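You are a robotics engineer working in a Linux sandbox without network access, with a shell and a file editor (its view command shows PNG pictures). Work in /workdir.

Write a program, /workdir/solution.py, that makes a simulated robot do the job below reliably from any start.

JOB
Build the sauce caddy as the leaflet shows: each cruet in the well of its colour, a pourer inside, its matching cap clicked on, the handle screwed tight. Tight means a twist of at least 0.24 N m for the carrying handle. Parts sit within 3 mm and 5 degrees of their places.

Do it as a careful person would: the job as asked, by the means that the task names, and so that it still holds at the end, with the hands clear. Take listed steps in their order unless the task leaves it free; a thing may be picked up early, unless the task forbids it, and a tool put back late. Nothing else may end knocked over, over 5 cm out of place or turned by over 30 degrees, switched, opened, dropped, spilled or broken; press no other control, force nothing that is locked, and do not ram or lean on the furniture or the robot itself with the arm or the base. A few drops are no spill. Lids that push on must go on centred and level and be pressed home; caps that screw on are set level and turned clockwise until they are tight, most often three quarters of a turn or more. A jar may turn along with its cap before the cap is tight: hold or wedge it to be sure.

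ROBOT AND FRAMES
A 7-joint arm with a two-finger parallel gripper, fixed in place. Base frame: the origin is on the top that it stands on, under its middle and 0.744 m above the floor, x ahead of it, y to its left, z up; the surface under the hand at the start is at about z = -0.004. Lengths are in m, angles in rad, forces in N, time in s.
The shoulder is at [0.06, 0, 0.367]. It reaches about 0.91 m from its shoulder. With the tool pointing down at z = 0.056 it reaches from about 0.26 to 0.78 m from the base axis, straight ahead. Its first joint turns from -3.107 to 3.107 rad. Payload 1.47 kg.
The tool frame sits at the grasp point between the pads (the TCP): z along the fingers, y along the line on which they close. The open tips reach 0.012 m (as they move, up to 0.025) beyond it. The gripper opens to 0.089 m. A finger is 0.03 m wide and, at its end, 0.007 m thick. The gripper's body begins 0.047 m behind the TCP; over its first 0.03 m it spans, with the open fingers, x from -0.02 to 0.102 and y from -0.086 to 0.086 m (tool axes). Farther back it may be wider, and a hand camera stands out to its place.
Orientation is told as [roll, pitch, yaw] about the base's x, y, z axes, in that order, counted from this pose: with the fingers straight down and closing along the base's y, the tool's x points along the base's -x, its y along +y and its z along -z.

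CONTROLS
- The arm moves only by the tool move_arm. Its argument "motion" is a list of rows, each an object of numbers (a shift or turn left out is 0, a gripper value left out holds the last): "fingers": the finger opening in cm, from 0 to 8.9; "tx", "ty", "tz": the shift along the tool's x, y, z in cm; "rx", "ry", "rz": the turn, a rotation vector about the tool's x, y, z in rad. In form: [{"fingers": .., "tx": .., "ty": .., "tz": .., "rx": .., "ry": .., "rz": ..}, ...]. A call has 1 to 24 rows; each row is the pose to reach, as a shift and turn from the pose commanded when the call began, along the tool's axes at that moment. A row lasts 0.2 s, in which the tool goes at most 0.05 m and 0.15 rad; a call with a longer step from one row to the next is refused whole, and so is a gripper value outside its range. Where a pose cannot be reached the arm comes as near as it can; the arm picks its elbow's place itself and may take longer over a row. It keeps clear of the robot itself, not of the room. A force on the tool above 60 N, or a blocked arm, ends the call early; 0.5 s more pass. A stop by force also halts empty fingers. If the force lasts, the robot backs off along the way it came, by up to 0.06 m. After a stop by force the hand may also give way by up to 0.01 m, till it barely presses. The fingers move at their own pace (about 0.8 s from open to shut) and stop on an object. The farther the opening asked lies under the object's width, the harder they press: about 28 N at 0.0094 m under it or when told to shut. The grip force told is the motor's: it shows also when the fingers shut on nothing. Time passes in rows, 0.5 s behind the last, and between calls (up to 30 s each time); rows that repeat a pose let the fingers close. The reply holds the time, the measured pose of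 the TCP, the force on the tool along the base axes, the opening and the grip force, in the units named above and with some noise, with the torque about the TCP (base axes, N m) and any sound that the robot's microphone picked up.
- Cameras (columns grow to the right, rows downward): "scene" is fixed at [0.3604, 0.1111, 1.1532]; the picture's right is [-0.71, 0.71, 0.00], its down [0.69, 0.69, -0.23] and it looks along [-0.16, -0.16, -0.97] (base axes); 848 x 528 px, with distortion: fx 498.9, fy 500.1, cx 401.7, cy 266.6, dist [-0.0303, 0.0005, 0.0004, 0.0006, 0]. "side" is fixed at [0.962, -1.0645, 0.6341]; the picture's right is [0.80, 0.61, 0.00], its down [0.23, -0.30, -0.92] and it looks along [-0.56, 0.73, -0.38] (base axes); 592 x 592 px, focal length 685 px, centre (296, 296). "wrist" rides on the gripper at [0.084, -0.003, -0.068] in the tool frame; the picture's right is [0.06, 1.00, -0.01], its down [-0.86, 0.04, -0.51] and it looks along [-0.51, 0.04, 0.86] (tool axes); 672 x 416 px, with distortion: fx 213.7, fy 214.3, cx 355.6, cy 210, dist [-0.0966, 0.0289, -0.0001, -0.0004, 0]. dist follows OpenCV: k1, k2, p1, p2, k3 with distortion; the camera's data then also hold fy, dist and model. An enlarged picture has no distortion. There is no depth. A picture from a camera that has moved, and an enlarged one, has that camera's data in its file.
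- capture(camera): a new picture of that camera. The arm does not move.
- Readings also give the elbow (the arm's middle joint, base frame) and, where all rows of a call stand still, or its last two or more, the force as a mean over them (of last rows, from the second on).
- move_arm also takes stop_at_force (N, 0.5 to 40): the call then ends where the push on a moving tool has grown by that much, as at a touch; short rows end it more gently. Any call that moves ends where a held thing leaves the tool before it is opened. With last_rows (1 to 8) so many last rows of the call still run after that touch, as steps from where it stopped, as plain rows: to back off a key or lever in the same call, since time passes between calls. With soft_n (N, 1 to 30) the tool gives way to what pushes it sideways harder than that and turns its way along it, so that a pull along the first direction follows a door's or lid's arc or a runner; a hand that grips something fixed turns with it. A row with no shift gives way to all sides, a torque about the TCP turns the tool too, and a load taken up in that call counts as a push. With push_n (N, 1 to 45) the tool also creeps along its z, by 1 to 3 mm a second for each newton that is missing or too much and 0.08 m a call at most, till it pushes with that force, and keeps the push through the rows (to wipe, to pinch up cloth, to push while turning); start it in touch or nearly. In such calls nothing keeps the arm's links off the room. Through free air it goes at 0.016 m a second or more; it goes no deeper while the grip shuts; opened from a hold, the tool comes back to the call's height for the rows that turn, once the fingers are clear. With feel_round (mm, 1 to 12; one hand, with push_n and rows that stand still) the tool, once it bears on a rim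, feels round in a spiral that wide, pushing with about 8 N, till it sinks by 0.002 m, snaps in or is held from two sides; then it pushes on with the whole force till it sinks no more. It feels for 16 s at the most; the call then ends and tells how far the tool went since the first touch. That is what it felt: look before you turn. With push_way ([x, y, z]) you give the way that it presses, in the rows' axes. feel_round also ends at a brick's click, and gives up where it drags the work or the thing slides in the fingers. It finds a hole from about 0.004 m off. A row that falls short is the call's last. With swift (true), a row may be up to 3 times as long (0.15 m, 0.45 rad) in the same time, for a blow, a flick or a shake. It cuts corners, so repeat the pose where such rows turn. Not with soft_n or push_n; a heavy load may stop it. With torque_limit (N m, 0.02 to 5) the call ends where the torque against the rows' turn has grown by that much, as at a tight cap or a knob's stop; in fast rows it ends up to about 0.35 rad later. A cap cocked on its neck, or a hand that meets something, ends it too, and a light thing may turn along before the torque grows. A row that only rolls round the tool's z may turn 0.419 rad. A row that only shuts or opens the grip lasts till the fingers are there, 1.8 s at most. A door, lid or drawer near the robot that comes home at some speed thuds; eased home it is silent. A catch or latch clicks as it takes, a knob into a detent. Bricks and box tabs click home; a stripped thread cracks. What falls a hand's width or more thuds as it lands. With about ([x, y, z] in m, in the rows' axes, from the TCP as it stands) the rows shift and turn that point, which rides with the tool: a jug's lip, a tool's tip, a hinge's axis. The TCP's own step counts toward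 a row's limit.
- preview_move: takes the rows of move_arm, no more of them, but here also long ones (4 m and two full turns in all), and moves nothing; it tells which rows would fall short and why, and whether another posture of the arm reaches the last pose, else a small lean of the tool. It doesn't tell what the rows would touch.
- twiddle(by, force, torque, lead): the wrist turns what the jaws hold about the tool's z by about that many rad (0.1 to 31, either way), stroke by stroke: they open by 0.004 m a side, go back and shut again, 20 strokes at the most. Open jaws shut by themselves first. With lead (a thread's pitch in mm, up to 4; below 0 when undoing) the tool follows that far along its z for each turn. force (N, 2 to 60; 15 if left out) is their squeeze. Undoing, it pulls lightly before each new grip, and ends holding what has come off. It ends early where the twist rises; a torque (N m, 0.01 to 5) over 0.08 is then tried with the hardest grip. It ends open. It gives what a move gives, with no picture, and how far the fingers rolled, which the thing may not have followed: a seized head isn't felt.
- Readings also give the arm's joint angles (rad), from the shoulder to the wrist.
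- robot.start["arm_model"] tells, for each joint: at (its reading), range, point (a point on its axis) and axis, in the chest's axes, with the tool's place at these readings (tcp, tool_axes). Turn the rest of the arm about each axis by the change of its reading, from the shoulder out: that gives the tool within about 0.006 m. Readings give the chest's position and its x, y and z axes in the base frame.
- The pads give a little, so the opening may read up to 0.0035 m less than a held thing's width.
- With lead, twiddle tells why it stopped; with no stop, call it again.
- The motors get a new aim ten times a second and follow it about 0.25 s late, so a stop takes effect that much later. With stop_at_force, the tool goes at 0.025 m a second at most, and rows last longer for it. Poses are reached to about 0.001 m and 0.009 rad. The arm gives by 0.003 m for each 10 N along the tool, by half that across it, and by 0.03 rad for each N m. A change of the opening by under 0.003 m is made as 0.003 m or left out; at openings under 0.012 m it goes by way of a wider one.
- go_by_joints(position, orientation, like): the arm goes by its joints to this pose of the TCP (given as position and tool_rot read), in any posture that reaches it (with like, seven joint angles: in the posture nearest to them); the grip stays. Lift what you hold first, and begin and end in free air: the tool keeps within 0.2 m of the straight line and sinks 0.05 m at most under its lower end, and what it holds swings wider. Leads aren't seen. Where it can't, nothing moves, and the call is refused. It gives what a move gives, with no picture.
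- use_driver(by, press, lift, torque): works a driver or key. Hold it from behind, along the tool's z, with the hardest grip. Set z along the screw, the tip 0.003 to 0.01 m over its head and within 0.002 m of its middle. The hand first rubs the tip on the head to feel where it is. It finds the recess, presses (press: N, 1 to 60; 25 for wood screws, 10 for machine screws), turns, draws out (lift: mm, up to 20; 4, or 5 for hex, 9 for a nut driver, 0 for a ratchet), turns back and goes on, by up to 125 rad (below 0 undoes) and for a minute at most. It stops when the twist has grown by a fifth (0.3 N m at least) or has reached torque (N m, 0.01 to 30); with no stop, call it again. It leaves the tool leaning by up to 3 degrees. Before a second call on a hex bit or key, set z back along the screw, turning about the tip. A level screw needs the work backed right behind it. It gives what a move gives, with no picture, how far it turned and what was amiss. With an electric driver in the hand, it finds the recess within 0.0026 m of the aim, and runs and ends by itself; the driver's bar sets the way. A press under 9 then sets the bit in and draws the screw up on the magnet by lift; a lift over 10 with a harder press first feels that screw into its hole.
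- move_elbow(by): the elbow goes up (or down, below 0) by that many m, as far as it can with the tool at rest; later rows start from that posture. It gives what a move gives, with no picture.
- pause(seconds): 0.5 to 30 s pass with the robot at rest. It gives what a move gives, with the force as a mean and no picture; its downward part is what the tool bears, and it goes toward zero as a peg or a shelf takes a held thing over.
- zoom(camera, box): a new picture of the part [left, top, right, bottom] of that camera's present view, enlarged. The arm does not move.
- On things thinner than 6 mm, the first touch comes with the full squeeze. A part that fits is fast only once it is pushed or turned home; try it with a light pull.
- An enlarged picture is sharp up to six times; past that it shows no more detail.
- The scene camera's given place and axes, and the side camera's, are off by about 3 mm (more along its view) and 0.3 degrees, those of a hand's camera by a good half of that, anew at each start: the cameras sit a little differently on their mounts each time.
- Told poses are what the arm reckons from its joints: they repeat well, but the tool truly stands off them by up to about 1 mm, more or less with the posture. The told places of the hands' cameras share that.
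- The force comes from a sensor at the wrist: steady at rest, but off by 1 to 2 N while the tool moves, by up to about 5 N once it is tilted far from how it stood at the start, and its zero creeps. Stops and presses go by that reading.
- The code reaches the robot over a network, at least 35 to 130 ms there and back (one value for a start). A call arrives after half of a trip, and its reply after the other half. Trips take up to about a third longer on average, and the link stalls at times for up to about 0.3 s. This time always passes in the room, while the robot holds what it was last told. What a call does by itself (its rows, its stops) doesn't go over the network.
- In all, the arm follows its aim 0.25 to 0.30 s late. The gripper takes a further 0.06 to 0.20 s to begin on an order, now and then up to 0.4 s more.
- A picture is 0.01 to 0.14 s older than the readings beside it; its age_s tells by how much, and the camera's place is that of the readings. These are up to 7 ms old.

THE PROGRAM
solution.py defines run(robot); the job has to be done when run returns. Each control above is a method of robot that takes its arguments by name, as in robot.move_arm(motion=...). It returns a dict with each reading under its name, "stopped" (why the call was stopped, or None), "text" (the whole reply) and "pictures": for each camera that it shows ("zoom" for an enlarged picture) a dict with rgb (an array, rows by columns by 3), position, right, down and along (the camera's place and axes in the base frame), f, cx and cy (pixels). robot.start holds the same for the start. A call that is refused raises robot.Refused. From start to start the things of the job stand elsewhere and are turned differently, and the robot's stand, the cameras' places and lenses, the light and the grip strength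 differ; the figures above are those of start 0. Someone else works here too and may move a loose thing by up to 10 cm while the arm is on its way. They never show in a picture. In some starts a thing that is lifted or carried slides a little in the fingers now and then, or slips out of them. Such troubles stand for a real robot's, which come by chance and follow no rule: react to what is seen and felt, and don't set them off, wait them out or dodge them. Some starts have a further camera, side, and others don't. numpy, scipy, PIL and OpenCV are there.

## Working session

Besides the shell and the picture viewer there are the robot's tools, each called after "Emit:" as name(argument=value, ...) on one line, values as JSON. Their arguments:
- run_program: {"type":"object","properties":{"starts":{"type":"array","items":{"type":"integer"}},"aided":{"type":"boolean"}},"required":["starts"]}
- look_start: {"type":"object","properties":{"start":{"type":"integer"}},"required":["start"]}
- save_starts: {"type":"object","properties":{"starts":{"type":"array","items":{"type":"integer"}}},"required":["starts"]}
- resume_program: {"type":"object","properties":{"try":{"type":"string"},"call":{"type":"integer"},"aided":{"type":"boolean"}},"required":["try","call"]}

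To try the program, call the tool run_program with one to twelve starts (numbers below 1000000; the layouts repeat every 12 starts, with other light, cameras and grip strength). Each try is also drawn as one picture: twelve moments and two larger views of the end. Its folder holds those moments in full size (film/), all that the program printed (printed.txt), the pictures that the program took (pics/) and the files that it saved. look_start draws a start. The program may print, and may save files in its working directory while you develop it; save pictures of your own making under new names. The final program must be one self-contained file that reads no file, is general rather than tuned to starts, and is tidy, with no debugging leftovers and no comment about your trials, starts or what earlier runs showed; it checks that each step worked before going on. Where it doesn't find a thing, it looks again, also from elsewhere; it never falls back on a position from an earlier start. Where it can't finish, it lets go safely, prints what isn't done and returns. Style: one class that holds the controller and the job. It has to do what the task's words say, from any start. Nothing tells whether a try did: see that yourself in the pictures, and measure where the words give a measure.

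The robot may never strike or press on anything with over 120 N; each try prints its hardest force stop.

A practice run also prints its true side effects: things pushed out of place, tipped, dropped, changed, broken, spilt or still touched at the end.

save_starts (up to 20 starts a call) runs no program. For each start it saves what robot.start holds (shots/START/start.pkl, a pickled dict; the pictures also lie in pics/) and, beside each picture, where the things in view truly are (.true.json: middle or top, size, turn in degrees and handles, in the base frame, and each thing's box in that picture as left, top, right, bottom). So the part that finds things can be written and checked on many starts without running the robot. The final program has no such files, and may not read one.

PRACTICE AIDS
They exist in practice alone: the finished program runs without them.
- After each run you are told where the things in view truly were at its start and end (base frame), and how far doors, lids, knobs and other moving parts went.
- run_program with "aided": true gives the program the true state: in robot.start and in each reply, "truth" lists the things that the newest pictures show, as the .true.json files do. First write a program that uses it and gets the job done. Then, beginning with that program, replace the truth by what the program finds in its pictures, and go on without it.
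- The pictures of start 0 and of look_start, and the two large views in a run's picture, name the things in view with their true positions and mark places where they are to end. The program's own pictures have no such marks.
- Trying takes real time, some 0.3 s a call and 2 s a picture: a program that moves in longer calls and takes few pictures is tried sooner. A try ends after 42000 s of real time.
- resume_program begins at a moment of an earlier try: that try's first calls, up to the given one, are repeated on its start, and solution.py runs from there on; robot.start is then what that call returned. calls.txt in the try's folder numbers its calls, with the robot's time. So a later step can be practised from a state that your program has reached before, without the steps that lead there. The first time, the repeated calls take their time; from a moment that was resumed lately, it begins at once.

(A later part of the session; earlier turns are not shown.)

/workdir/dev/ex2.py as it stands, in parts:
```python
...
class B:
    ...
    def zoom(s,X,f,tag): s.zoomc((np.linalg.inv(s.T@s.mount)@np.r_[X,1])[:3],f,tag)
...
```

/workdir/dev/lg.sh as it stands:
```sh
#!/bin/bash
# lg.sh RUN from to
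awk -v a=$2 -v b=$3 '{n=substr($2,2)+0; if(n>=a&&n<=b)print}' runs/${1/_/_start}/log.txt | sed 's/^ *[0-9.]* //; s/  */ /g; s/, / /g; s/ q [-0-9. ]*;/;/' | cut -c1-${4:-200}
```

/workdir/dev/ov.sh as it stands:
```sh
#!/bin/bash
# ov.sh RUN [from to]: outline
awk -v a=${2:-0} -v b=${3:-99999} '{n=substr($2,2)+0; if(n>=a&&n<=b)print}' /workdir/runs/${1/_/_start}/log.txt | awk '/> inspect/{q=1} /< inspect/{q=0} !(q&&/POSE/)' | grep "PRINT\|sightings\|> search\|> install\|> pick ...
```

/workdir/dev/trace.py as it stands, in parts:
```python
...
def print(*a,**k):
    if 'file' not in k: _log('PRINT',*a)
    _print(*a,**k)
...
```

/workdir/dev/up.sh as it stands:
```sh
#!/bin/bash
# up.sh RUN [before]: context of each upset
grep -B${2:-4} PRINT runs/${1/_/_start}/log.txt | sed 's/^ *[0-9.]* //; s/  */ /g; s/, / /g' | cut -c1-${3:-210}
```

Emit:
run_program(starts=[132,133,134,147,148,149,152,153,154,137])

```text
start 132: the program ran to its end; ended at 1152 s after 766 calls; force stops 0; side effects: none; picture: runs/020_start132/film.png
truly, at the start (base frame, m): round caddy base middle [0.284, 0.102, 0.036], turned -37.0 degrees; steel sleeve middle [0.2, -0.094, 0.01], turned 53.0 degrees; five-ring guard middle [0.554, -0.08, 0.005], turned -34.0 degrees; white cruet middle [0.433, 0.156, 0.037], turned -173.0 degrees; pourer middle [0.457, -0.282, 0.012], turned 0.0 degrees; black cruet middle [0.194, 0.233, 0.037], turned 27.0 degrees; pourer middle [0.339, -0.179, 0.012], turned 40.0 degrees; yellow cruet middle [0.366, -0.124, 0.037], turned -26.0 degrees; pourer middle [0.144, 0.356, 0.012], turned -15.0 degrees; red cruet middle [0.186, 0.404, 0.037], turned 67.0 degrees; pourer middle [0.238, 0.312, 0.012], turned -26.0 degrees; green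 cruet middle [0.077, 0.302, 0.037], turned 16.0 degrees; pourer middle [0.207, -0.292, 0.012], turned 141.0 degrees; carrying handle middle [0.407, -0.05, 0.014], turned 32.0 degrees; white cruet cap middle [0.416, -0.19, 0.014], turned -23.0 degrees; black cruet cap middle [0.077, 0.4, 0.014], turned -94.0 degrees
truly, at the end (base frame, m): round caddy base middle [0.285, 0.103, 0.036], turned -38.0 degrees; steel sleeve middle [0.284, 0.104, 0.03], turned 7.0 degrees; five-ring guard middle [0.29, 0.102, 0.052], turned -110.0 degrees; white cruet middle [0.324, 0.154, 0.057], turned 64.0 degrees; pourer middle [0.324, 0.154, 0.103], turned -38.0 degrees; black cruet middle [0.249, 0.156, 0.057], turned 107.0 degrees; pourer middle [0.282, 0.04, 0.103], turned -89.0 degrees; yellow cruet middle [0.225, 0.086, 0.057], turned -113.0 degrees; red cruet middle [0.282, 0.04, 0.057], turned -49.0 degrees; pourer middle [0.344, 0.083, 0.103], turned 91.0 degrees; green cruet middle [0.344, 0.083, 0.057], turned -174.0 degrees; pourer middle [0.249, 0.155, 0.103], turned -159.0 degrees; carrying handle middle [0.285, 0.103, 0.11], turned -151.0 degrees; white cruet cap middle [0.324, 0.154, 0.107], turned 18.0 degrees; black cruet cap middle [0.249, 0.156, 0.107], turned 12.0 degrees; yellow cruet cap middle [0.225, 0.086, 0.107], turned -131.0 degrees
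Trying again: the pourer is not where it was.
The caddy is built.

start 133: the program ran to its end; ended at 1062 s after 770 calls; force stops 0; side effects: none; picture: runs/020_start133/film.png
truly, at the start (base frame, m): round caddy base middle [0.363, 0.091, 0.032], turned -50.0 degrees; steel sleeve middle [0.495, -0.138, 0.007], turned -134.0 degrees; five-ring guard middle [0.621, -0.059, 0.001], turned -60.0 degrees; white cruet middle [0.321, 0.263, 0.034], turned 177.0 degrees; pourer middle [0.56, 0.109, 0.008], turned -112.0 degrees; black cruet middle [0.245, 0.322, 0.034], turned -141.0 degrees; pourer middle [0.389, -0.217, 0.008], turned 71.0 degrees; yellow cruet middle [0.041, 0.329, 0.034], turned -116.0 degrees; pourer middle [0.162, 0.481, 0.008], turned 76.0 degrees; red cruet middle [0.248, -0.118, 0.034], turned 139.0 degrees; pourer middle [0.128, 0.388, 0.008], turned 47.0 degrees; green cruet middle [0.234, 0.189, 0.034], turned -74.0 degrees; pourer middle [0.385, 0.261, 0.008], turned -135.0 degrees; carrying handle middle [0.523, -0.346, 0.01], turned 122.0 degrees; white cruet cap middle [0.456, 0.208, 0.01], turned 5.0 degrees; black cruet cap middle [0.32, -0.1, 0.01], turned -34.0 degrees
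truly, at the end (base frame, m): round caddy base middle [0.366, 0.091, 0.032], turned -50.0 degrees; steel sleeve middle [0.366, 0.09, 0.026], turned -151.0 degrees; five-ring guard middle [0.371, 0.095, 0.049], turned -50.0 degrees; white cruet middle [0.414, 0.131, 0.053], turned -54.0 degrees; pourer middle [0.35, 0.031, 0.099], turned -90.0 degrees; black cruet middle [0.343, 0.149, 0.053], turned 136.0 degrees; pourer middle [0.304, 0.087, 0.099], turned 111.0 degrees; yellow cruet middle [0.305, 0.087, 0.053], turned 35.0 degrees; red cruet middle [0.351, 0.031, 0.053], turned 23.0 degrees; pourer middle [0.343, 0.149, 0.099], turned 13.0 degrees; green cruet middle [0.419, 0.059, 0.053], turned -120.0 degrees; pourer middle [0.419, 0.059, 0.099], turned 29.0 degrees; carrying handle middle [0.366, 0.091, 0.106], turned 177.0 degrees; white cruet cap middle [0.414, 0.131, 0.103], turned 131.0 degrees; black cruet cap middle [0.343, 0.149, 0.103], turned 91.0 degrees; yellow cruet cap middle [0.305, 0.087, 0.103], turned 62.0 degrees
Trying again: the hand did not get where it was sent.
The caddy is built.

start 134: the program ran to its end; ended at 1010 s after 722 calls; force stops 0; side effects: none; picture: runs/020_start134/film.png
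truly, at the start (base frame, m): round caddy base middle [0.311, -0.114, 0.036], turned -99.0 degrees; steel sleeve middle [0.435, -0.227, 0.012], turned -29.0 degrees; five-ring guard middle [0.472, -0.394, 0.007], turned -62.0 degrees; white cruet middle [0.328, 0.039, 0.037], turned -116.0 degrees; pourer middle [0.135, -0.48, 0.013], turned -58.0 degrees; black cruet middle [0.399, 0.235, 0.037], turned 7.0 degrees; pourer middle [0.349, 0.101, 0.013], turned -21.0 degrees; yellow cruet middle [0.425, 0.03, 0.037], turned 143.0 degrees; pourer middle [0.236, -0.453, 0.013], turned 144.0 degrees; red cruet middle [0.417, 0.094, 0.037], turned -34.0 degrees; pourer middle [0.195, -0.26, 0.013], turned -170.0 degrees; green cruet middle [0.227, 0.01, 0.037], turned -36.0 degrees; pourer middle [0.25, 0.196, 0.013], turned 74.0 degrees; carrying handle middle [0.251, -0.396, 0.015], turned -30.0 degrees; white cruet cap middle [0.008, -0.341, 0.015], turned -89.0 degrees; black cruet cap middle [0.111, -0.247, 0.015], turned 134.0 degrees
truly, at the end (base frame, m): round caddy base middle [0.319, -0.121, 0.036], turned -101.0 degrees; steel sleeve middle [0.319, -0.121, 0.03], turned 95.0 degrees; five-ring guard middle [0.321, -0.116, 0.05], turned -28.0 degrees; white cruet middle [0.376, -0.132, 0.054], turned -3.0 degrees; pourer middle [0.375, -0.132, 0.096], turned -135.0 degrees; black cruet middle [0.347, -0.071, 0.054], turned -77.0 degrees; yellow cruet middle [0.279, -0.079, 0.054], turned 150.0 degrees; pourer middle [0.347, -0.071, 0.096], turned 171.0 degrees; red cruet middle [0.266, -0.146, 0.054], turned 50.0 degrees; pourer middle [0.326, -0.177, 0.096], turned 160.0 degrees; green cruet middle [0.326, -0.177, 0.054], turned -117.0 degrees;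 pourer middle [0.279, -0.079, 0.096], turned 110.0 degrees; carrying handle middle [0.319, -0.121, 0.103], turned 91.0 degrees; white cruet cap middle [0.376, -0.132, 0.1], turned -93.0 degrees; black cruet cap middle [0.347, -0.071, 0.1], turned 95.0 degrees; yellow cruet cap middle [0.279, -0.079, 0.1], turned -59.0 degrees
The caddy is built.

start 147: the program ran to its end; ended at 956 s after 691 calls; force stops 0; side effects: none; picture: runs/020_start147/film.png
truly, at the start (base frame, m): round caddy base middle [0.279, -0.288, 0.039], turned -84.0 degrees; steel sleeve middle [0.37, -0.455, 0.013], turned 180.0 degrees; five-ring guard middle [0.325, -0.575, 0.008], turned -18.0 degrees; white cruet middle [0.277, 0.015, 0.04], turned -112.0 degrees; pourer middle [0.097, -0.485, 0.015], turned -22.0 degrees; black cruet middle [0.223, -0.105, 0.04], turned -93.0 degrees; pourer middle [0.149, -0.682, 0.015], turned 55.0 degrees; yellow cruet middle [0.397, -0.189, 0.04], turned -25.0 degrees; pourer middle [0.144, -0.377, 0.015], turned -78.0 degrees; red cruet middle [0.153, -0.166, 0.04], turned 153.0 degrees; pourer middle [0.299, -0.069, 0.015], turned -109.0 degrees; green cruet middle [0.443, -0.07, 0.04], turned 15.0 degrees; pourer middle [0.116, -0.255, 0.015], turned 156.0 degrees; carrying handle middle [0.406, -0.357, 0.016], turned -114.0 degrees; white cruet cap middle [0.297, 0.123, 0.017], turned 179.0 degrees; black cruet cap middle [0.141, -0.564, 0.017], turned 141.0 degrees
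truly, at the end (base frame, m): round caddy base middle [0.28, -0.286, 0.039], turned -82.0 degrees; steel sleeve middle [0.28, -0.286, 0.032], turned -65.0 degrees; five-ring guard middle [0.276, -0.283, 0.055], turned 61.0 degrees; white cruet middle [0.342, -0.279, 0.059], turned -70.0 degrees; pourer middle [0.29, -0.224, 0.105], turned 46.0 degrees; black cruet middle [0.29, -0.225, 0.059], turned -7.0 degrees; pourer middle [0.342, -0.278, 0.105], turned 48.0 degrees; yellow cruet middle [0.227, -0.257, 0.059], turned 120.0 degrees; pourer middle [0.307, -0.341, 0.105], turned -27.0 degrees; red cruet middle [0.235, -0.329, 0.059], turned 49.0 degrees; pourer middle [0.227, -0.257, 0.105], turned -141.0 degrees; green cruet middle [0.307, -0.342, 0.059], turned -164.0 degrees; pourer middle [0.236, -0.33, 0.105], turned -70.0 degrees; carrying handle middle [0.28, -0.286, 0.111], turned 96.0 degrees; white cruet cap middle [0.342, -0.279, 0.109], turned 141.0 degrees; black cruet cap middle [0.29, -0.225, 0.109], turned 152.0 degrees
Trying again: the guard slipped out of the fingers.
The caddy is built.

start 148: the program ran to its end; ended at 1032 s after 694 calls; force stops 0; side effects: none; picture: runs/020_start148/film.png
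truly, at the start (base frame, m): round caddy base middle [0.303, -0.292, 0.03], turned -99.0 degrees; steel sleeve middle [0.089, -0.513, 0.005], turned -5.0 degrees; five-ring guard middle [0.397, -0.59, 0.0], turned 6.0 degrees; white cruet middle [0.251, -0.433, 0.031], turned 65.0 degrees; pourer middle [0.207, -0.558, 0.006], turned -147.0 degrees; black cruet middle [0.275, -0.018, 0.031], turned 98.0 degrees; pourer middle [0.155, -0.204, 0.006], turned 141.0 degrees; yellow cruet middle [0.339, 0.081, 0.031], turned -119.0 degrees; pourer middle [0.413, 0.067, 0.006], turned -86.0 degrees; red cruet middle [0.35, -0.13, 0.031], turned 174.0 degrees; pourer middle [0.371, -0.475, 0.006], turned -15.0 degrees; green cruet middle [0.184, -0.056, 0.031], turned -116.0 degrees; pourer middle [0.144, -0.452, 0.006], turned 26.0 degrees; carrying handle middle [-0.028, -0.569, 0.008], turned 156.0 degrees; white cruet cap middle [0.108, -0.366, 0.008], turned -113.0 degrees; black cruet cap middle [0.423, -0.064, 0.008], turned -51.0 degrees
truly, at the end (base frame, m): round caddy base middle [0.303, -0.292, 0.03], turned -99.0 degrees; steel sleeve middle [0.302, -0.292, 0.023], turned 40.0 degrees; five-ring guard middle [0.299, -0.288, 0.045], turned 45.0 degrees; white cruet middle [0.361, -0.302, 0.049], turned -17.0 degrees; pourer middle [0.331, -0.239, 0.093], turned -130.0 degrees; black cruet middle [0.331, -0.239, 0.049], turned 139.0 degrees; pourer middle [0.311, -0.351, 0.093], turned 169.0 degrees; yellow cruet middle [0.261, -0.249, 0.049], turned 54.0 degrees; pourer middle [0.361, -0.302, 0.093], turned -167.0 degrees; red cruet middle [0.249, -0.318, 0.049], turned 137.0 degrees; pourer middle [0.249, -0.318, 0.093], turned -78.0 degrees; green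 cruet middle [0.311, -0.351, 0.049], turned -172.0 degrees; pourer middle [0.262, -0.249, 0.093], turned 76.0 degrees; carrying handle middle [0.303, -0.292, 0.1], turned 63.0 degrees; white cruet cap middle [0.361, -0.302, 0.098], turned 155.0 degrees; black cruet cap middle [0.331, -0.239, 0.098], turned -125.0 degrees
Trying again: the cruet is not where it was.
The caddy is built.

start 149: the program ran to its end; ended at 574 s after 324 calls; force stops 0; side effects: none; picture: runs/020_start149/film.png
truly, at the start (base frame, m): round caddy base middle [0.29, -0.291, 0.027], turned -87.0 degrees; steel sleeve middle [0.153, -0.375, 0.004], turned 67.0 degrees; five-ring guard middle [0.321, -0.539, -0.001], turned -124.0 degrees; white cruet middle [0.155, -0.292, 0.028], turned -148.0 degrees; pourer middle [0.186, -0.508, 0.005], turned -75.0 degrees; black cruet middle [0.363, 0.145, 0.028], turned 145.0 degrees; pourer middle [0.375, 0.006, 0.005], turned 158.0 degrees; yellow cruet middle [0.426, -0.031, 0.028], turned -126.0 degrees; pourer middle [0.526, 0.124, 0.005], turned -167.0 degrees; red cruet middle [0.378, -0.147, 0.028], turned -89.0 degrees; pourer middle [0.044, -0.472, 0.005], turned 178.0 degrees; green cruet middle [0.516, -0.015, 0.028], turned 5.0 degrees; pourer middle [0.124, -0.514, 0.005], turned -95.0 degrees; carrying handle middle [0.248, -0.417, 0.006], turned 178.0 degrees; white cruet cap middle [0.054, -0.163, 0.007], turned 28.0 degrees; black cruet cap middle [0.427, -0.31, 0.007], turned 23.0 degrees
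truly, at the end (base frame, m): round caddy base middle [0.291, -0.291, 0.027], turned -87.0 degrees; steel sleeve middle [0.291, -0.291, 0.021], turned 109.0 degrees; five-ring guard middle [0.287, -0.295, 0.041], turned 129.0 degrees; white cruet middle [0.347, -0.288, 0.045], turned 85.0 degrees; pourer middle [0.147, -0.563, 0.005], turned -14.0 degrees; black cruet middle [0.305, -0.237, 0.045], turned 93.0 degrees; pourer middle [0.375, 0.006, 0.005], turned 158.0 degrees; yellow cruet middle [0.245, -0.262, 0.045], turned 176.0 degrees; pourer middle [0.526, 0.124, 0.005], turned -167.0 degrees; red cruet middle [0.247, -0.326, 0.045], turned 29.0 degrees; pourer middle [0.044, -0.472, 0.005], turned 178.0 degrees; green cruet middle [0.311, -0.344, 0.045], turned -166.0 degrees; pourer middle [0.124, -0.514, 0.005], turned -95.0 degrees; carrying handle middle [0.224, -0.507, 0.006], turned -84.0 degrees; white cruet cap middle [0.054, -0.163, 0.007], turned 28.0 degrees; black cruet cap middle [0.427, -0.31, 0.007], turned 23.0 degrees
Trying again: the handle slipped out of the fingers.
Stopped: the handle was not found. Not done: the handle, green pourer, red pourer, yellow pourer, black pourer, white pourer, green cap, red cap, yellow cap, black cap, white cap

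start 152: the program ran to its end; ended at 1028 s after 612 calls; force stops 0; side effects: none; picture: runs/020_start152/film.png
truly, at the start (base frame, m): round caddy base middle [0.261, -0.309, 0.025], turned 111.0 degrees; steel sleeve middle [0.502, -0.052, 0.002], turned 81.0 degrees; five-ring guard middle [0.376, -0.554, -0.002], turned -99.0 degrees; white cruet middle [0.404, -0.115, 0.026], turned -167.0 degrees; pourer middle [0.045, -0.588, 0.004], turned 43.0 degrees; black cruet middle [0.347, -0.117, 0.026], turned 119.0 degrees; pourer middle [0.234, -0.599, 0.004], turned -43.0 degrees; yellow cruet middle [0.242, -0.064, 0.026], turned -107.0 degrees; pourer middle [0.27, 0.015, 0.004], turned 81.0 degrees; red cruet middle [0.082, -0.2, 0.026], turned 26.0 degrees; pourer middle [0.376, 0.033, 0.004], turned 33.0 degrees; green cruet middle [0.342, -0.03, 0.026], turned -49.0 degrees; pourer middle [0.096, -0.262, 0.004], turned -128.0 degrees; carrying handle middle [0.017, -0.484, 0.005], turned -42.0 degrees; white cruet cap middle [0.076, -0.383, 0.006], turned -147.0 degrees; black cruet cap middle [0.116, -0.641, 0.006], turned -7.0 degrees
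truly, at the end (base frame, m): round caddy base middle [0.261, -0.306, 0.025], turned 107.0 degrees; steel sleeve middle [0.261, -0.306, 0.019], turned 35.0 degrees; five-ring guard middle [0.258, -0.301, 0.039], turned 35.0 degrees; white cruet middle [0.209, -0.322, 0.043], turned 66.0 degrees; pourer middle [0.258, -0.364, 0.088], turned -49.0 degrees; black cruet middle [0.26, -0.361, 0.043], turned 9.0 degrees; pourer middle [0.294, -0.262, 0.083], turned 20.0 degrees; yellow cruet middle [0.313, -0.324, 0.043], turned -169.0 degrees; pourer middle [0.313, -0.323, 0.083], turned 43.0 degrees; red cruet middle [0.294, -0.263, 0.043], turned 132.0 degrees; pourer middle [0.376, 0.033, 0.004], turned 33.0 degrees; green cruet middle [0.23, -0.262, 0.043], turned -71.0 degrees; pourer middle [0.23, -0.262, 0.083], turned -94.0 degrees; carrying handle middle [0.261, -0.306, 0.089], turned 17.0 degrees; white cruet cap middle [0.076, -0.383, 0.006], turned -147.0 degrees; black cruet cap middle [0.116, -0.641, 0.006], turned -7.0 degrees
Trying again: the sleeve is not where it was.
Trying again: the pourer is not in its seat.
Stopped: the pourer was not found. Not done: black pourer, white pourer, green cap, red cap, yellow cap, black cap, white cap

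start 153: the program ran to its end; ended at 1232 s after 818 calls; force stops 0; side effects: none; picture: runs/020_start153/film.png
truly, at the start (base frame, m): round caddy base middle [0.31, 0.123, 0.038], turned -32.0 degrees; steel sleeve middle [0.158, 0.064, 0.012], turned 101.0 degrees; five-ring guard middle [0.534, -0.042, 0.007], turned -32.0 degrees; white cruet middle [0.27, 0.349, 0.039], turned -29.0 degrees; pourer middle [0.497, -0.255, 0.014], turned 154.0 degrees; black cruet middle [0.178, 0.16, 0.039], turned 105.0 degrees; pourer middle [-0.044, 0.376, 0.014], turned -70.0 degrees; yellow cruet middle [0.17, 0.38, 0.039], turned -46.0 degrees; pourer middle [0.4, -0.171, 0.014], turned -14.0 degrees; red cruet middle [0.214, -0.171, 0.039], turned 69.0 degrees; pourer middle [0.161, 0.433, 0.014], turned 152.0 degrees; green cruet middle [0.157, 0.266, 0.039], turned -118.0 degrees; pourer middle [0.437, 0.204, 0.014], turned -41.0 degrees; carrying handle middle [0.23, -0.055, 0.016], turned -31.0 degrees; white cruet cap middle [0.493, -0.172, 0.016], turned -72.0 degrees; black cruet cap middle [0.211, 0.232, 0.016], turned -75.0 degrees
truly, at the end (base frame, m): round caddy base middle [0.311, 0.123, 0.038], turned -32.0 degrees; steel sleeve middle [0.311, 0.124, 0.031], turned 35.0 degrees; five-ring guard middle [0.317, 0.122, 0.054], turned -103.0 degrees; white cruet middle [0.344, 0.175, 0.058], turned 114.0 degrees; pourer middle [0.271, 0.172, 0.103], turned -144.0 degrees; black cruet middle [0.271, 0.171, 0.058], turned -175.0 degrees; yellow cruet middle [0.254, 0.1, 0.058], turned 62.0 degrees; pourer middle [0.317, 0.062, 0.103], turned -74.0 degrees; red cruet middle [0.317, 0.062, 0.058], turned -84.0 degrees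; green cruet middle [0.37, 0.11, 0.058], turned 173.0 degrees; pourer middle [0.371, 0.11, 0.103], turned -42.0 degrees; carrying handle middle [0.311, 0.123, 0.11], turned -114.0 degrees; white cruet cap middle [0.344, 0.175, 0.107], turned -70.0 degrees; black cruet cap middle [0.271, 0.171, 0.107], turned -92.0 degrees; yellow cruet cap middle [0.254, 0.1, 0.107], turned -100.0 degrees; red cruet cap middle [0.317, 0.062, 0.107], turned -67.0 degrees
Trying again: the hand did not get where it was sent.
Trying again: the hand did not get where it was sent.
Trying again: the pourer slipped out of the fingers.
The caddy is built.

start 154: the program ran to its end; ended at 1032 s after 737 calls; force stops 0; side effects: none; picture: runs/020_start154/film.png
truly, at the start (base frame, m): round caddy base middle [0.33, -0.128, 0.031], turned -9.0 degrees; steel sleeve middle [0.174, -0.241, 0.008], turned -11.0 degrees; five-ring guard middle [0.368, -0.403, 0.004], turned -99.0 degrees; white cruet middle [0.439, 0.134, 0.032], turned -22.0 degrees; pourer middle [0.175, -0.415, 0.01], turned 64.0 degrees; black cruet middle [0.33, 0.005, 0.032], turned -115.0 degrees; pourer middle [0.252, -0.006, 0.01], turned -55.0 degrees; yellow cruet middle [0.164, 0.113, 0.032], turned -11.0 degrees; pourer middle [0.283, -0.271, 0.01], turned 163.0 degrees; red cruet middle [0.403, 0.28, 0.032], turned -15.0 degrees; pourer middle [0.229, -0.433, 0.01], turned 14.0 degrees; green cruet middle [0.304, 0.069, 0.032], turned -84.0 degrees; pourer middle [0.146, -0.164, 0.01], turned -103.0 degrees; carrying handle middle [0.196, -0.32, 0.011], turned 41.0 degrees; white cruet cap middle [0.405, -0.021, 0.012], turned 91.0 degrees; black cruet cap middle [0.107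, -0.349, 0.012], turned -118.0 degrees
truly, at the end (base frame, m): round caddy base middle [0.33, -0.128, 0.031], turned -9.0 degrees; steel sleeve middle [0.329, -0.128, 0.025], turned 30.0 degrees; five-ring guard middle [0.325, -0.126, 0.045], turned 62.0 degrees; white cruet middle [0.338, -0.074, 0.049], turned 72.0 degrees; pourer middle [0.339, -0.074, 0.089], turned 166.0 degrees; black cruet middle [0.282, -0.104, 0.049], turned -36.0 degrees; pourer middle [0.384, -0.12, 0.089], turned 4.0 degrees; yellow cruet middle [0.29, -0.167, 0.049], turned 178.0 degrees; pourer middle [0.354, -0.177, 0.089], turned 164.0 degrees; red cruet middle [0.354, -0.177, 0.049], turned -26.0 degrees; pourer middle [0.281, -0.104, 0.089], turned 42.0 degrees; green cruet middle [0.384, -0.12, 0.049], turned 178.0 degrees; pourer middle [0.289, -0.167, 0.089], turned -162.0 degrees; carrying handle middle [0.33, -0.128, 0.095], turned 155.0 degrees; white cruet cap middle [0.338, -0.074, 0.093], turned -19.0 degrees; black cruet cap middle [0.282, -0.104, 0.093], turned -142.0 degrees
The caddy is built.

start 137: the program ran to its end; ended at 1108 s after 770 calls; force stops 0; side effects: none; picture: runs/020_start137/film.png
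truly, at the start (base frame, m): round caddy base middle [0.29, -0.291, 0.027], turned -87.0 degrees; steel sleeve middle [0.153, -0.375, 0.004], turned 67.0 degrees; five-ring guard middle [0.321, -0.539, -0.001], turned -124.0 degrees; white cruet middle [0.155, -0.292, 0.028], turned -148.0 degrees; pourer middle [0.186, -0.508, 0.005], turned -75.0 degrees; black cruet middle [0.363, 0.145, 0.028], turned 145.0 degrees; pourer middle [0.375, 0.006, 0.005], turned 158.0 degrees; yellow cruet middle [0.426, -0.031, 0.028], turned -126.0 degrees; pourer middle [0.526, 0.124, 0.005], turned -167.0 degrees; red cruet middle [0.378, -0.147, 0.028], turned -89.0 degrees; pourer middle [0.044, -0.472, 0.005], turned 178.0 degrees; green cruet middle [0.516, -0.015, 0.028], turned 5.0 degrees; pourer middle [0.124, -0.514, 0.005], turned -95.0 degrees; carrying handle middle [0.248, -0.417, 0.006], turned 178.0 degrees; white cruet cap middle [0.054, -0.163, 0.007], turned 28.0 degrees; black cruet cap middle [0.427, -0.31, 0.007], turned 23.0 degrees
truly, at the end (base frame, m): round caddy base middle [0.294, -0.291, 0.027], turned -88.0 degrees; steel sleeve middle [0.294, -0.291, 0.021], turned 85.0 degrees; five-ring guard middle [0.3, -0.291, 0.041], turned -88.0 degrees; white cruet middle [0.349, -0.288, 0.045], turned 93.0 degrees; pourer middle [0.313, -0.342, 0.086], turned -97.0 degrees; black cruet middle [0.308, -0.237, 0.045], turned 92.0 degrees; pourer middle [0.247, -0.261, 0.086], turned -155.0 degrees; yellow cruet middle [0.247, -0.261, 0.045], turned 176.0 degrees; pourer middle [0.35, -0.288, 0.086], turned -2.0 degrees; red cruet middle [0.251, -0.326, 0.045], turned 37.0 degrees; pourer middle [0.308, -0.237, 0.086], turned 79.0 degrees; green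 cruet middle [0.313, -0.343, 0.045], turned -168.0 degrees; pourer middle [0.251, -0.326, 0.086], turned 38.0 degrees; carrying handle middle [0.294, -0.291, 0.092], turned -6.0 degrees; white cruet cap middle [0.349, -0.288, 0.089], turned 146.0 degrees; black cruet cap middle [0.308, -0.237, 0.089], turned 2.0 degrees
Trying again: the pourer is not where it was.
The caddy is built.
```

```bash
cd /workdir; dev/ov.sh 020_149 225 999 260; n=$(grep -m1 "slipped" runs/020_start149/log.txt | sed 's/.*#\([0-9]*\).*/\1/'); dev/lg.sh 020_149 $((n-8)) $n 170
```

```text
#228 POSE P[0.291 -0.291 0.064 -0.004 -0.0] cost 3.2904 3.2904
#242 > install handle None
#242 > pick handle/None@[206.4 -412.2 3.9] ax[1.0 -0.07 0.04] P[0.0 0.0 0.058 0.0 3.142]
#243 POSE P[0.28 -0.417 0.02 -1.015 0.2] cost 32.5527 32.5527
#252 POSE None cost inf None
#252 > set_down P[0.0 0.0 0.058 0.0 3.142]
#253 POSE P[0.109 -0.333 0.019 -0.138 0.199] cost 7.7383 7.7383
#254 PRINT Trying again: the handle slipped out of the fingers.
#255 > search handle/None@[240.3 -416.6 -9.5]
#263 sightings handle 0.61/621[225 -506]t87y6
#277 sightings handle 0.56/654[225 -506]t87y6
#291 sightings handle 0.59/1308[225 -505]t87y5
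#305 sightings handle 0.60/630[224 -506]t87y7 0.40/0[114 -752]t87y111
#323 sightings handle 
#323 PRINT Stopped: the handle was not found. Not done: the handle green pourer red pourer yellow pourer black pourer white pourer green cap red cap yellow cap black cap white cap
#324 END real 888 cpu 200 MB 282
#246 . m3 {'stop_at_force': 6} P[0.269 -0.418 0.069 -1.066 0.209] g49.7 F [0.5 0.0 0.3] Mz 0.00; 
#247 confirm view72 handle 0.66 shown 1.00 d [-0.3 -0.3 -0.2] yaw -0.000
#248 . m5 {'stop_at_force': 6} P[0.279 -0.418 0.02 -1.052 0.206] g49.7 F [0.4 -0.3 0.2] Mz 0.01; 
#249 . m1 P[0.279 -0.418 0.02 -1.052 0.206] g32.4 F [0.2 -0.2 0.3] Mz 0.01; 
#250 . m3 P[0.279 -0.418 0.04 -1.052 0.206] g32.4 F [0.4 0.1 -0.6] Mz -0.03; 
#251 . m2 P[0.27 -0.418 0.079 -1.068 0.199] g32.4 F [0.4 -0.5 -0.3] Mz -0.01; 
#252 fit view73 handle 0.65 shown 0.65 d [0.5 -0.3 1.0] rot [-0.0 -0.003 0.004]
#252 fit view73 handle 0.65 shown 0.64 d [0.5 -0.3 1.1] rot [-0.0 -0.003 0.004]
#252 > insert P[0.0 0.0 0.058 0.0 3.142] True
#252 POSE None cost inf None
#252 > set_down P[0.0 0.0 0.058 0.0 3.142]
#253 POSE P[0.109 -0.333 0.019 -0.138 0.199] cost 7.7383 7.7383
#254 . m2 P[0.271 -0.417 0.138 -1.073 0.202] g21.6 F [0.5 0.0 -0.3] Mz -0.01; STOP heard: thud thud | stopped in row 2: the held thing left the tool; the commanded pose i
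#254 PRINT Trying again: the handle slipped out of the fingers.
#254 > back_off
```

```bash
cd /workdir && n=$(grep -m1 "not in its seat" runs/020_start152/log.txt | sed 's/.*#\([0-9]*\).*/\1/'); dev/lg.sh 020_152 $((n-24)) $n 190
```

```text
#473 POSE P[0.042 -0.588 0.023 -2.25 0.0] cost 2.9279 2.9279
#474 . m5 P[0.241 -0.395 0.154 -0.492 -0.005] g38.8 F [-0.4 0.7 -0.1] Mz 0.00; 
#475 . m4 P[0.155 -0.477 0.141 -1.243 0.0] g38.8 F [-0.7 0.3 0.6] Mz 0.01; 
#476 . m6 P[0.044 -0.587 0.124 -2.25 0.002] g38.8 F [-0.8 0.4 -0.3] Mz 0.00; 
#477 confirm view122 pourer 0.93 shown 1.00 d [0.9 -0.4 -0.4] yaw 0.000
#478 . m4 {'stop_at_force': 6} P[0.042 -0.589 0.058 -2.251 -0.004] g38.8 F [-0.2 0.8 -0.2] Mz 0.00; 
#479 confirm view123 pourer 0.84 shown 1.00 d [1.4 0.1 -0.4] yaw 0.000
#480 . m4 {'stop_at_force': 6} P[0.045 -0.588 0.023 -2.246 -0.004] g38.8 F [-0.7 0.6 -0.1] Mz 0.00; 
#481 . m1 P[0.045 -0.588 0.023 -2.246 -0.004] g21.7 F [-0.7 0.5 -0.1] Mz 0.00; 
#482 . m3 P[0.045 -0.588 0.042 -2.246 0.002] g21.7 F [-0.3 0.3 -0.1] Mz 0.01; 
#483 . m3 P[0.045 -0.588 0.083 -2.246 0.006] g21.7 F [-0.3 0.5 0.0] Mz 0.00; 
#484 fit view124 pourer 0.64 shown 0.80 d [-0.4 0.0 -1.2] rot [0.01 -0.014 -0.0]
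#484 fit view124 pourer 0.63 shown 0.80 d [-0.3 0.0 -1.3] rot [0.014 -0.02 0.0]
#484 > insert P[-0.044 -0.032 0.079 0.298 3.142] True
#485 POSE P[0.261 -0.362 0.103 -0.15 -0.021] cost 2.7303 2.7303
#486 . m9 P[0.124 -0.506 0.102 -1.477 -0.002] g21.7 F [-0.9 0.7 -0.5] Mz 0.01; 
#487 . m7 P[0.192 -0.434 0.119 -0.826 -0.005] g21.7 F [-0.3 0.4 -0.2] Mz 0.00; 
#488 . m7 P[0.26 -0.362 0.137 -0.146 -0.019] g21.7 F [-0.3 1.1 0.1] Mz 0.00; 
#489 confirm view125 base 0.63 shown 0.38 d [0.1 0.0 -0.4] yaw -0.004
#490 fit view126 pourer 0.62 shown 0.80 d [0.4 0.4 -0.7] rot [-0.008 -0.006 -0.0]
#490 fit view126 pourer 0.62 shown 0.80 d [0.4 0.3 -0.7] rot [-0.012 -0.009 -0.0]
#490 fit view126 cruet 0.69 shown 0.77 d [-0.7 0.3 -0.0] rot [0.0 0.0 0.0]
#491 . m1 P[0.26 -0.362 0.129 -0.151 -0.026] g21.7 F [-0.4 0.7 0.2] Mz 0.00; 
#492 . m1 {'stop_at_force': 6} P[0.26 -0.362 0.116 -0.142 -0.028] g21.7 F [0.0 0.3 -0.2] Mz 0.00; 
#493 . m7 {'stop_at_force': 5} P[0.26 -0.363 0.104 -0.144 -0.035] g21.7 F [-0.3 0.4 0.0] Mz 0.00; STOP stopped in row 6: the force
#493 SHORT pourer [-0.0805 -0.3755 0.7309]
#493 < insert True
#494 . m1 P[0.26 -0.363 0.104 -0.144 -0.035] g33.9 F [-0.7 0.5 -0.7] Mz 0.01; 
#495 . m3 P[0.259 -0.362 0.164 -0.143 -0.035] g33.9 F [-0.4 0.5 0.0] Mz 0.00; 
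#496 confirm view127 base 0.65 shown 0.44 d [-0.4 0.4 0.0] yaw 0.004
#497 fit view128 pourer 0.30 shown 0.91 d [-0.4 -0.3 -0.4] rot [-0.001 0.017 0.0]
#497 fit view128 pourer 0.33 shown 0.91 d [-0.1 -0.9 -0.2] rot [-0.001 0.017 0.0]
#497 fit view128 pourer 0.26 shown 0.71 d [-0.1 -0.2 -1.8] rot [0.001 0.003 0.0]
#497 SEATED pourer 0.3318 [-0.0814 -0.9061 -0.2316] 0.0169
#497 PRINT Trying again: the pourer is not in its seat.
#497 > back_off
```

```bash
cd /workdir && python3 dev/v.py 020_152:126r,128r 020_149:74r,75r
```

```text
(no output)
```

View /tmp/v.png

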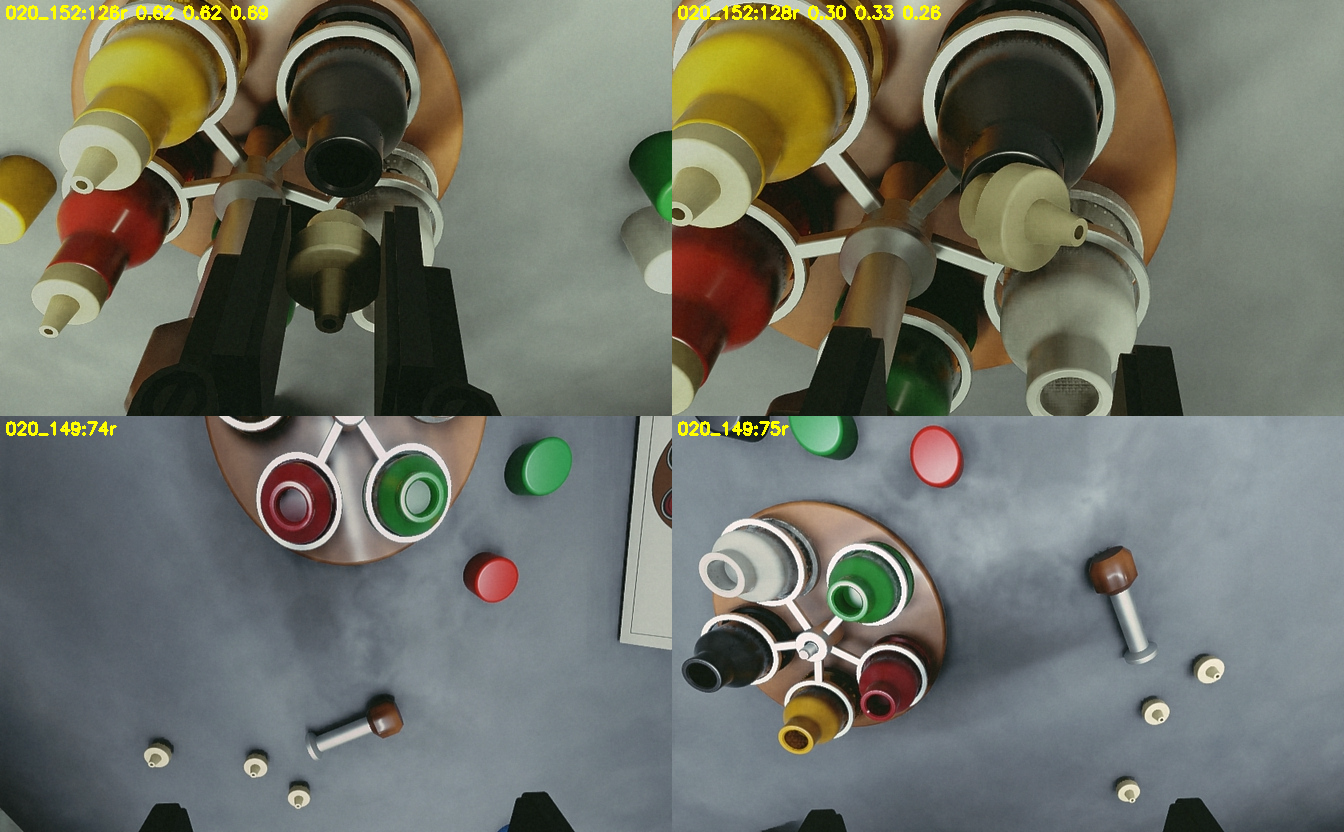

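```bash
cd /workdir && dev/up.sh 020_133 2 260 | head -3; dev/up.sh 020_153 2 260 | head -8; grep -n "^49[2-6]" runs/020_start152/calls.txt | cut -c1-250; cat > solution.py <<'E'
import numpy as np, cv2
def run(robot):
    ims=[]
    def snap():
        r=robot.zoom(camera="wrist",box=[290,190,430,330]); ims.append(cv2.resize(r["pictures"]["zoom"]["rgb"][:,:,::-1],(400,400)))
    print(robot.start["text"][:300])
    r=robot.move_arm(motion=[{"fingers":3.37}]); print(r["position"],r["contact_force"],r["grip_width"]); snap()
    for k in range(5):
        r=robot.move_arm(motion=[{"tz":-0.4}]); print(r["position"],r["contact_force"]); snap()
    cv2.imwrite("m.png",np.vstack([np.hstack(ims[:3]),np.hstack(ims[3:])]))
E
```

```text
#714 . m4 {'stop_at_force': 6} P[0.457 0.208 0.036 -0.451 0.006] g52.5 F [0.4 0.3 1.4] Mz -0.01 q 0.5 0.6 -0.0 2.3 0.1 0.3 -0.5 ; STOP stopped in row 4: the force
#715 . m3 P[0.457 0.208 0.036 -0.453 0.004] g52.5 F [0.3 0.6 1.4] Mz 0.00 q 0.5 0.6 -0.0 2.3 0.0 0.3 -0.5 ; 
#715 PRINT Trying again: the hand did not get where it was sent.
#94 . m7 {'stop_at_force': 6} P[0.158 0.265 0.059 -1.056 0.002] g61.9 F [-0.3 0.0 0.2] Mz -0.01 q 1.1 0.2 0.1 2.9 -0.2 0.1 -0.9 ; out of reach approached as far as the arm can: row 7 (row 7: the arm would meet the robot's body; short by 0.008 m and 0.0 rad)
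#95 . m3 P[0.158 0.264 0.059 -1.057 0.002] g61.9 F [-0.3 0.0 0.2] Mz 0.00 q 1.1 0.2 0.1 2.9 -0.2 0.1 -0.9 ; 
#95 PRINT Trying again: the hand did not get where it was sent.
--
#434 . m4 {'stop_at_force': 6} P[0.436 0.204 0.034 -0.147 0.005] g41.6 F [-0.2 0.2 0.2] Mz -0.01 q 0.6 0.5 -0.1 2.4 0.1 0.2 -0.2 ; STOP stopped in row 4: the force
#435 . m3 P[0.436 0.204 0.034 -0.147 0.005] g41.6 F [-0.1 0.0 0.1] Mz -0.01 q 0.6 0.5 -0.1 2.4 0.1 0.2 -0.2 ; 
#435 PRINT Trying again: the hand did not get where it was sent.
--
492:492 748.7 s move_arm
493:493 750.5 s move_arm
494:494 751.5 s move_arm
495:495 752.7 s move_arm
496:496 752.7 s zoom
```

Emit:
resume_program(try="020_start152", call=493)

```text
start 152: the program ran to its end; ended at 756 s after 12 calls; force stops 0; side effects: the hand isn't clear of caddy handle; picture: runs/021_start152/film.png
truly, at the start (base frame, m): round caddy base middle [0.261, -0.309, 0.025], turned 111.0 degrees; steel sleeve middle [0.502, -0.052, 0.002], turned 81.0 degrees; five-ring guard middle [0.376, -0.554, -0.002], turned -99.0 degrees; white cruet middle [0.404, -0.115, 0.026], turned -167.0 degrees; pourer middle [0.045, -0.588, 0.004], turned 43.0 degrees; black cruet middle [0.347, -0.117, 0.026], turned 119.0 degrees; pourer middle [0.234, -0.599, 0.004], turned -43.0 degrees; yellow cruet middle [0.242, -0.064, 0.026], turned -107.0 degrees; pourer middle [0.27, 0.015, 0.004], turned 81.0 degrees; red cruet middle [0.082, -0.2, 0.026], turned 26.0 degrees; pourer middle [0.376, 0.033, 0.004], turned 33.0 degrees; green cruet middle [0.342, -0.03, 0.026], turned -49.0 degrees; pourer middle [0.096, -0.262, 0.004], turned -128.0 degrees; carrying handle middle [0.017, -0.484, 0.005], turned -42.0 degrees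; white cruet cap middle [0.076, -0.383, 0.006], turned -147.0 degrees; black cruet cap middle [0.116, -0.641, 0.006], turned -7.0 degrees
truly, at the end (base frame, m): round caddy base middle [0.261, -0.306, 0.025], turned 107.0 degrees; steel sleeve middle [0.261, -0.306, 0.019], turned 35.0 degrees; five-ring guard middle [0.258, -0.301, 0.039], turned 35.0 degrees; white cruet middle [0.209, -0.322, 0.043], turned 66.0 degrees; pourer middle [0.259, -0.364, 0.087], turned -37.0 degrees; black cruet middle [0.26, -0.361, 0.043], turned 9.0 degrees; pourer middle [0.294, -0.262, 0.083], turned 20.0 degrees; yellow cruet middle [0.313, -0.324, 0.043], turned -169.0 degrees; pourer middle [0.313, -0.323, 0.083], turned 43.0 degrees; red cruet middle [0.294, -0.263, 0.043], turned 132.0 degrees; pourer middle [0.376, 0.033, 0.004], turned 33.0 degrees; green cruet middle [0.23, -0.262, 0.043], turned -71.0 degrees; pourer middle [0.23, -0.262, 0.083], turned -94.0 degrees; carrying handle middle [0.261, -0.306, 0.089], turned 17.0 degrees; white cruet cap middle [0.076, -0.383, 0.006], turned -147.0 degrees; black cruet cap middle [0.116, -0.641, 0.006], turned -7.0 degrees
time_s: 750.5
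position: [0.2599, -0.3627, 0.1041]
tool_rot: [0.002, -0.035, 2.218]
contact_force: [-0.3, 0.4, 0.0]
moment: [-0.09, -0.08, 0.0]
grip_width: 0.0217
finger_force: 25.2
joint angles: [-0.799, 0.3, -0.248, 2.421, 0.147, 0.468, -0.246]
elbow: [0.1451, -0.1061, 0.6318]
joints allow a turn a
[0.2598, -0.3627, 0.104] [-0.7, 0.5, -0.7] 0.0339
[0.2598, -0.3623, 0.1082] [-0.5, 0.2, -0.5]
[0.2599, -0.3624, 0.1125] [-0.1, 0.6, -0.2]
[0.2602, -0.3631, 0.1161] [-0.1, 0.8, 0.1]
[0.2598, -0.3627, 0.1197] [-0.1, 0.8, -0.2]
[0.26, -0.3629, 0.1244] [-0.1, 0.5, -0.3]
```

View /workdir/runs/021_start152/m.png

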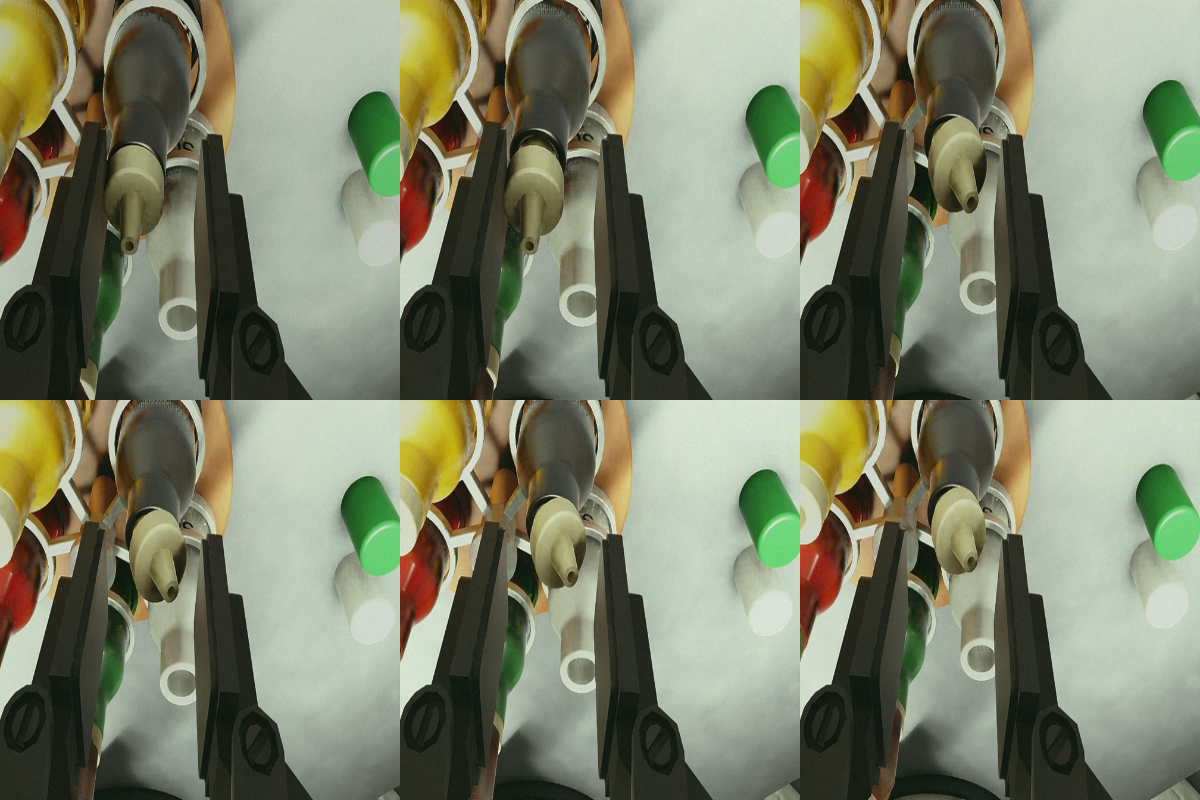

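```bash
cd /workdir && grep -h -B1 "SHORT pourer" runs/020_start15[2-4]/log.txt | sed 's/^ *[0-9.]* //; s/  */ /g; s/, / /g; s/ q [-0-9. ]*;/;/' | grep -v '^--' | paste - - | cut -c1-220
```

```text
#413 . m8 {'stop_at_force': 5} P[0.231 -0.263 0.104 -0.152 -0.03] g20.6 F [0.1 0.7 0.0] Mz 0.00; STOP stopped in row 7: the force	#413 SHORT pourer [0.1384 0.1191 1.6167]
#440 . m7 {'stop_at_force': 5} P[0.293 -0.263 0.104 1.803 -0.047] g21.3 F [-1.3 0.3 0.6] Mz -0.01; STOP stopped in row 6: the force	#440 SHORT pourer [0.1314 -0.0674 2.4005]
#468 . m8 {'stop_at_force': 5} P[0.314 -0.325 0.105 0.148 -0.244] g21.3 F [-0.3 0.6 0.0] Mz 0.00; STOP stopped in row 7: the force	#468 SHORT pourer [0.5918 -0.1031 0.1117]
#493 . m7 {'stop_at_force': 5} P[0.26 -0.363 0.104 -0.144 -0.035] g21.7 F [-0.3 0.4 0.0] Mz 0.00; STOP stopped in row 6: the force	#493 SHORT pourer [-0.0805 -0.3755 0.7309]
#456 . m8 {'stop_at_force': 5} P[0.372 0.107 0.123 1.643 -0.22] g24.3 F [0.0 0.2 0.2] Mz -0.01; STOP stopped in row 7: the force	#456 SHORT pourer [1.0357 0.851 0.8902]
#486 . m8 {'stop_at_force': 5} P[0.316 0.061 0.123 1.643 -0.035] g23.6 F [0.2 0.2 0.9] Mz 0.00; STOP stopped in row 7: the force	#486 SHORT pourer [0.5843 -0.1303 2.6949]
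#591 . m8 {'stop_at_force': 5} P[0.258 0.09 0.124 -1.557 0.707] g24.3 F [0.5 0.1 0.6] Mz 0.01; STOP stopped in row 6: the force	#591 SHORT pourer [0.1513 0.3416 2.7872]
#621 . m8 {'stop_at_force': 5} P[0.271 0.172 0.123 -1.801 -0.019] g23.6 F [0.2 -0.1 1.1] Mz -0.01; STOP stopped in row 6: the force	#621 SHORT pourer [0.4342 0.3059 3.7191]
#653 . m8 {'stop_at_force': 5} P[0.344 0.174 0.123 1.943 -0.032] g23.2 F [0.3 0.5 1.0] Mz -0.02; STOP stopped in row 6: the force	#653 SHORT pourer [0.3402 0.4525 2.2717]
#405 . m7 {'stop_at_force': 5} P[0.384 -0.12 0.11 -1.643 -0.222] g21.2 F [0.4 -0.4 0.3] Mz -0.04; STOP stopped in row 6: the force	#405 SHORT pourer [0.5345 -0.1349 0.8437]
#431 . m7 {'stop_at_force': 5} P[0.354 -0.178 0.11 1.201 -0.011] g21.6 F [-0.5 -0.1 0.7] Mz -0.01; STOP stopped in row 6: the force	#431 SHORT pourer [0.1017 0.0928 1.9393]
#458 . m7 {'stop_at_force': 5} P[0.289 -0.168 0.11 1.344 -0.243] g21.2 F [-0.6 0.0 0.9] Mz -0.05; STOP stopped in row 6: the force	#458 SHORT pourer [0.3743 -0.1792 0.3815]
#485 . m7 {'stop_at_force': 5} P[0.282 -0.103 0.11 -0.598 -0.213] g21.6 F [0.6 -0.7 -0.5] Mz -0.02; STOP stopped in row 6: the force	#485 SHORT pourer [0.4651 0.146 0.5452]
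#513 . m8 {'stop_at_force': 5} P[0.338 -0.074 0.11 -2.241 -0.014] g21.2 F [0.0 -0.7 0.2] Mz -0.01; STOP stopped in row 6: the force	#513 SHORT pourer [-0.017 -0.1209 2.1809]
```

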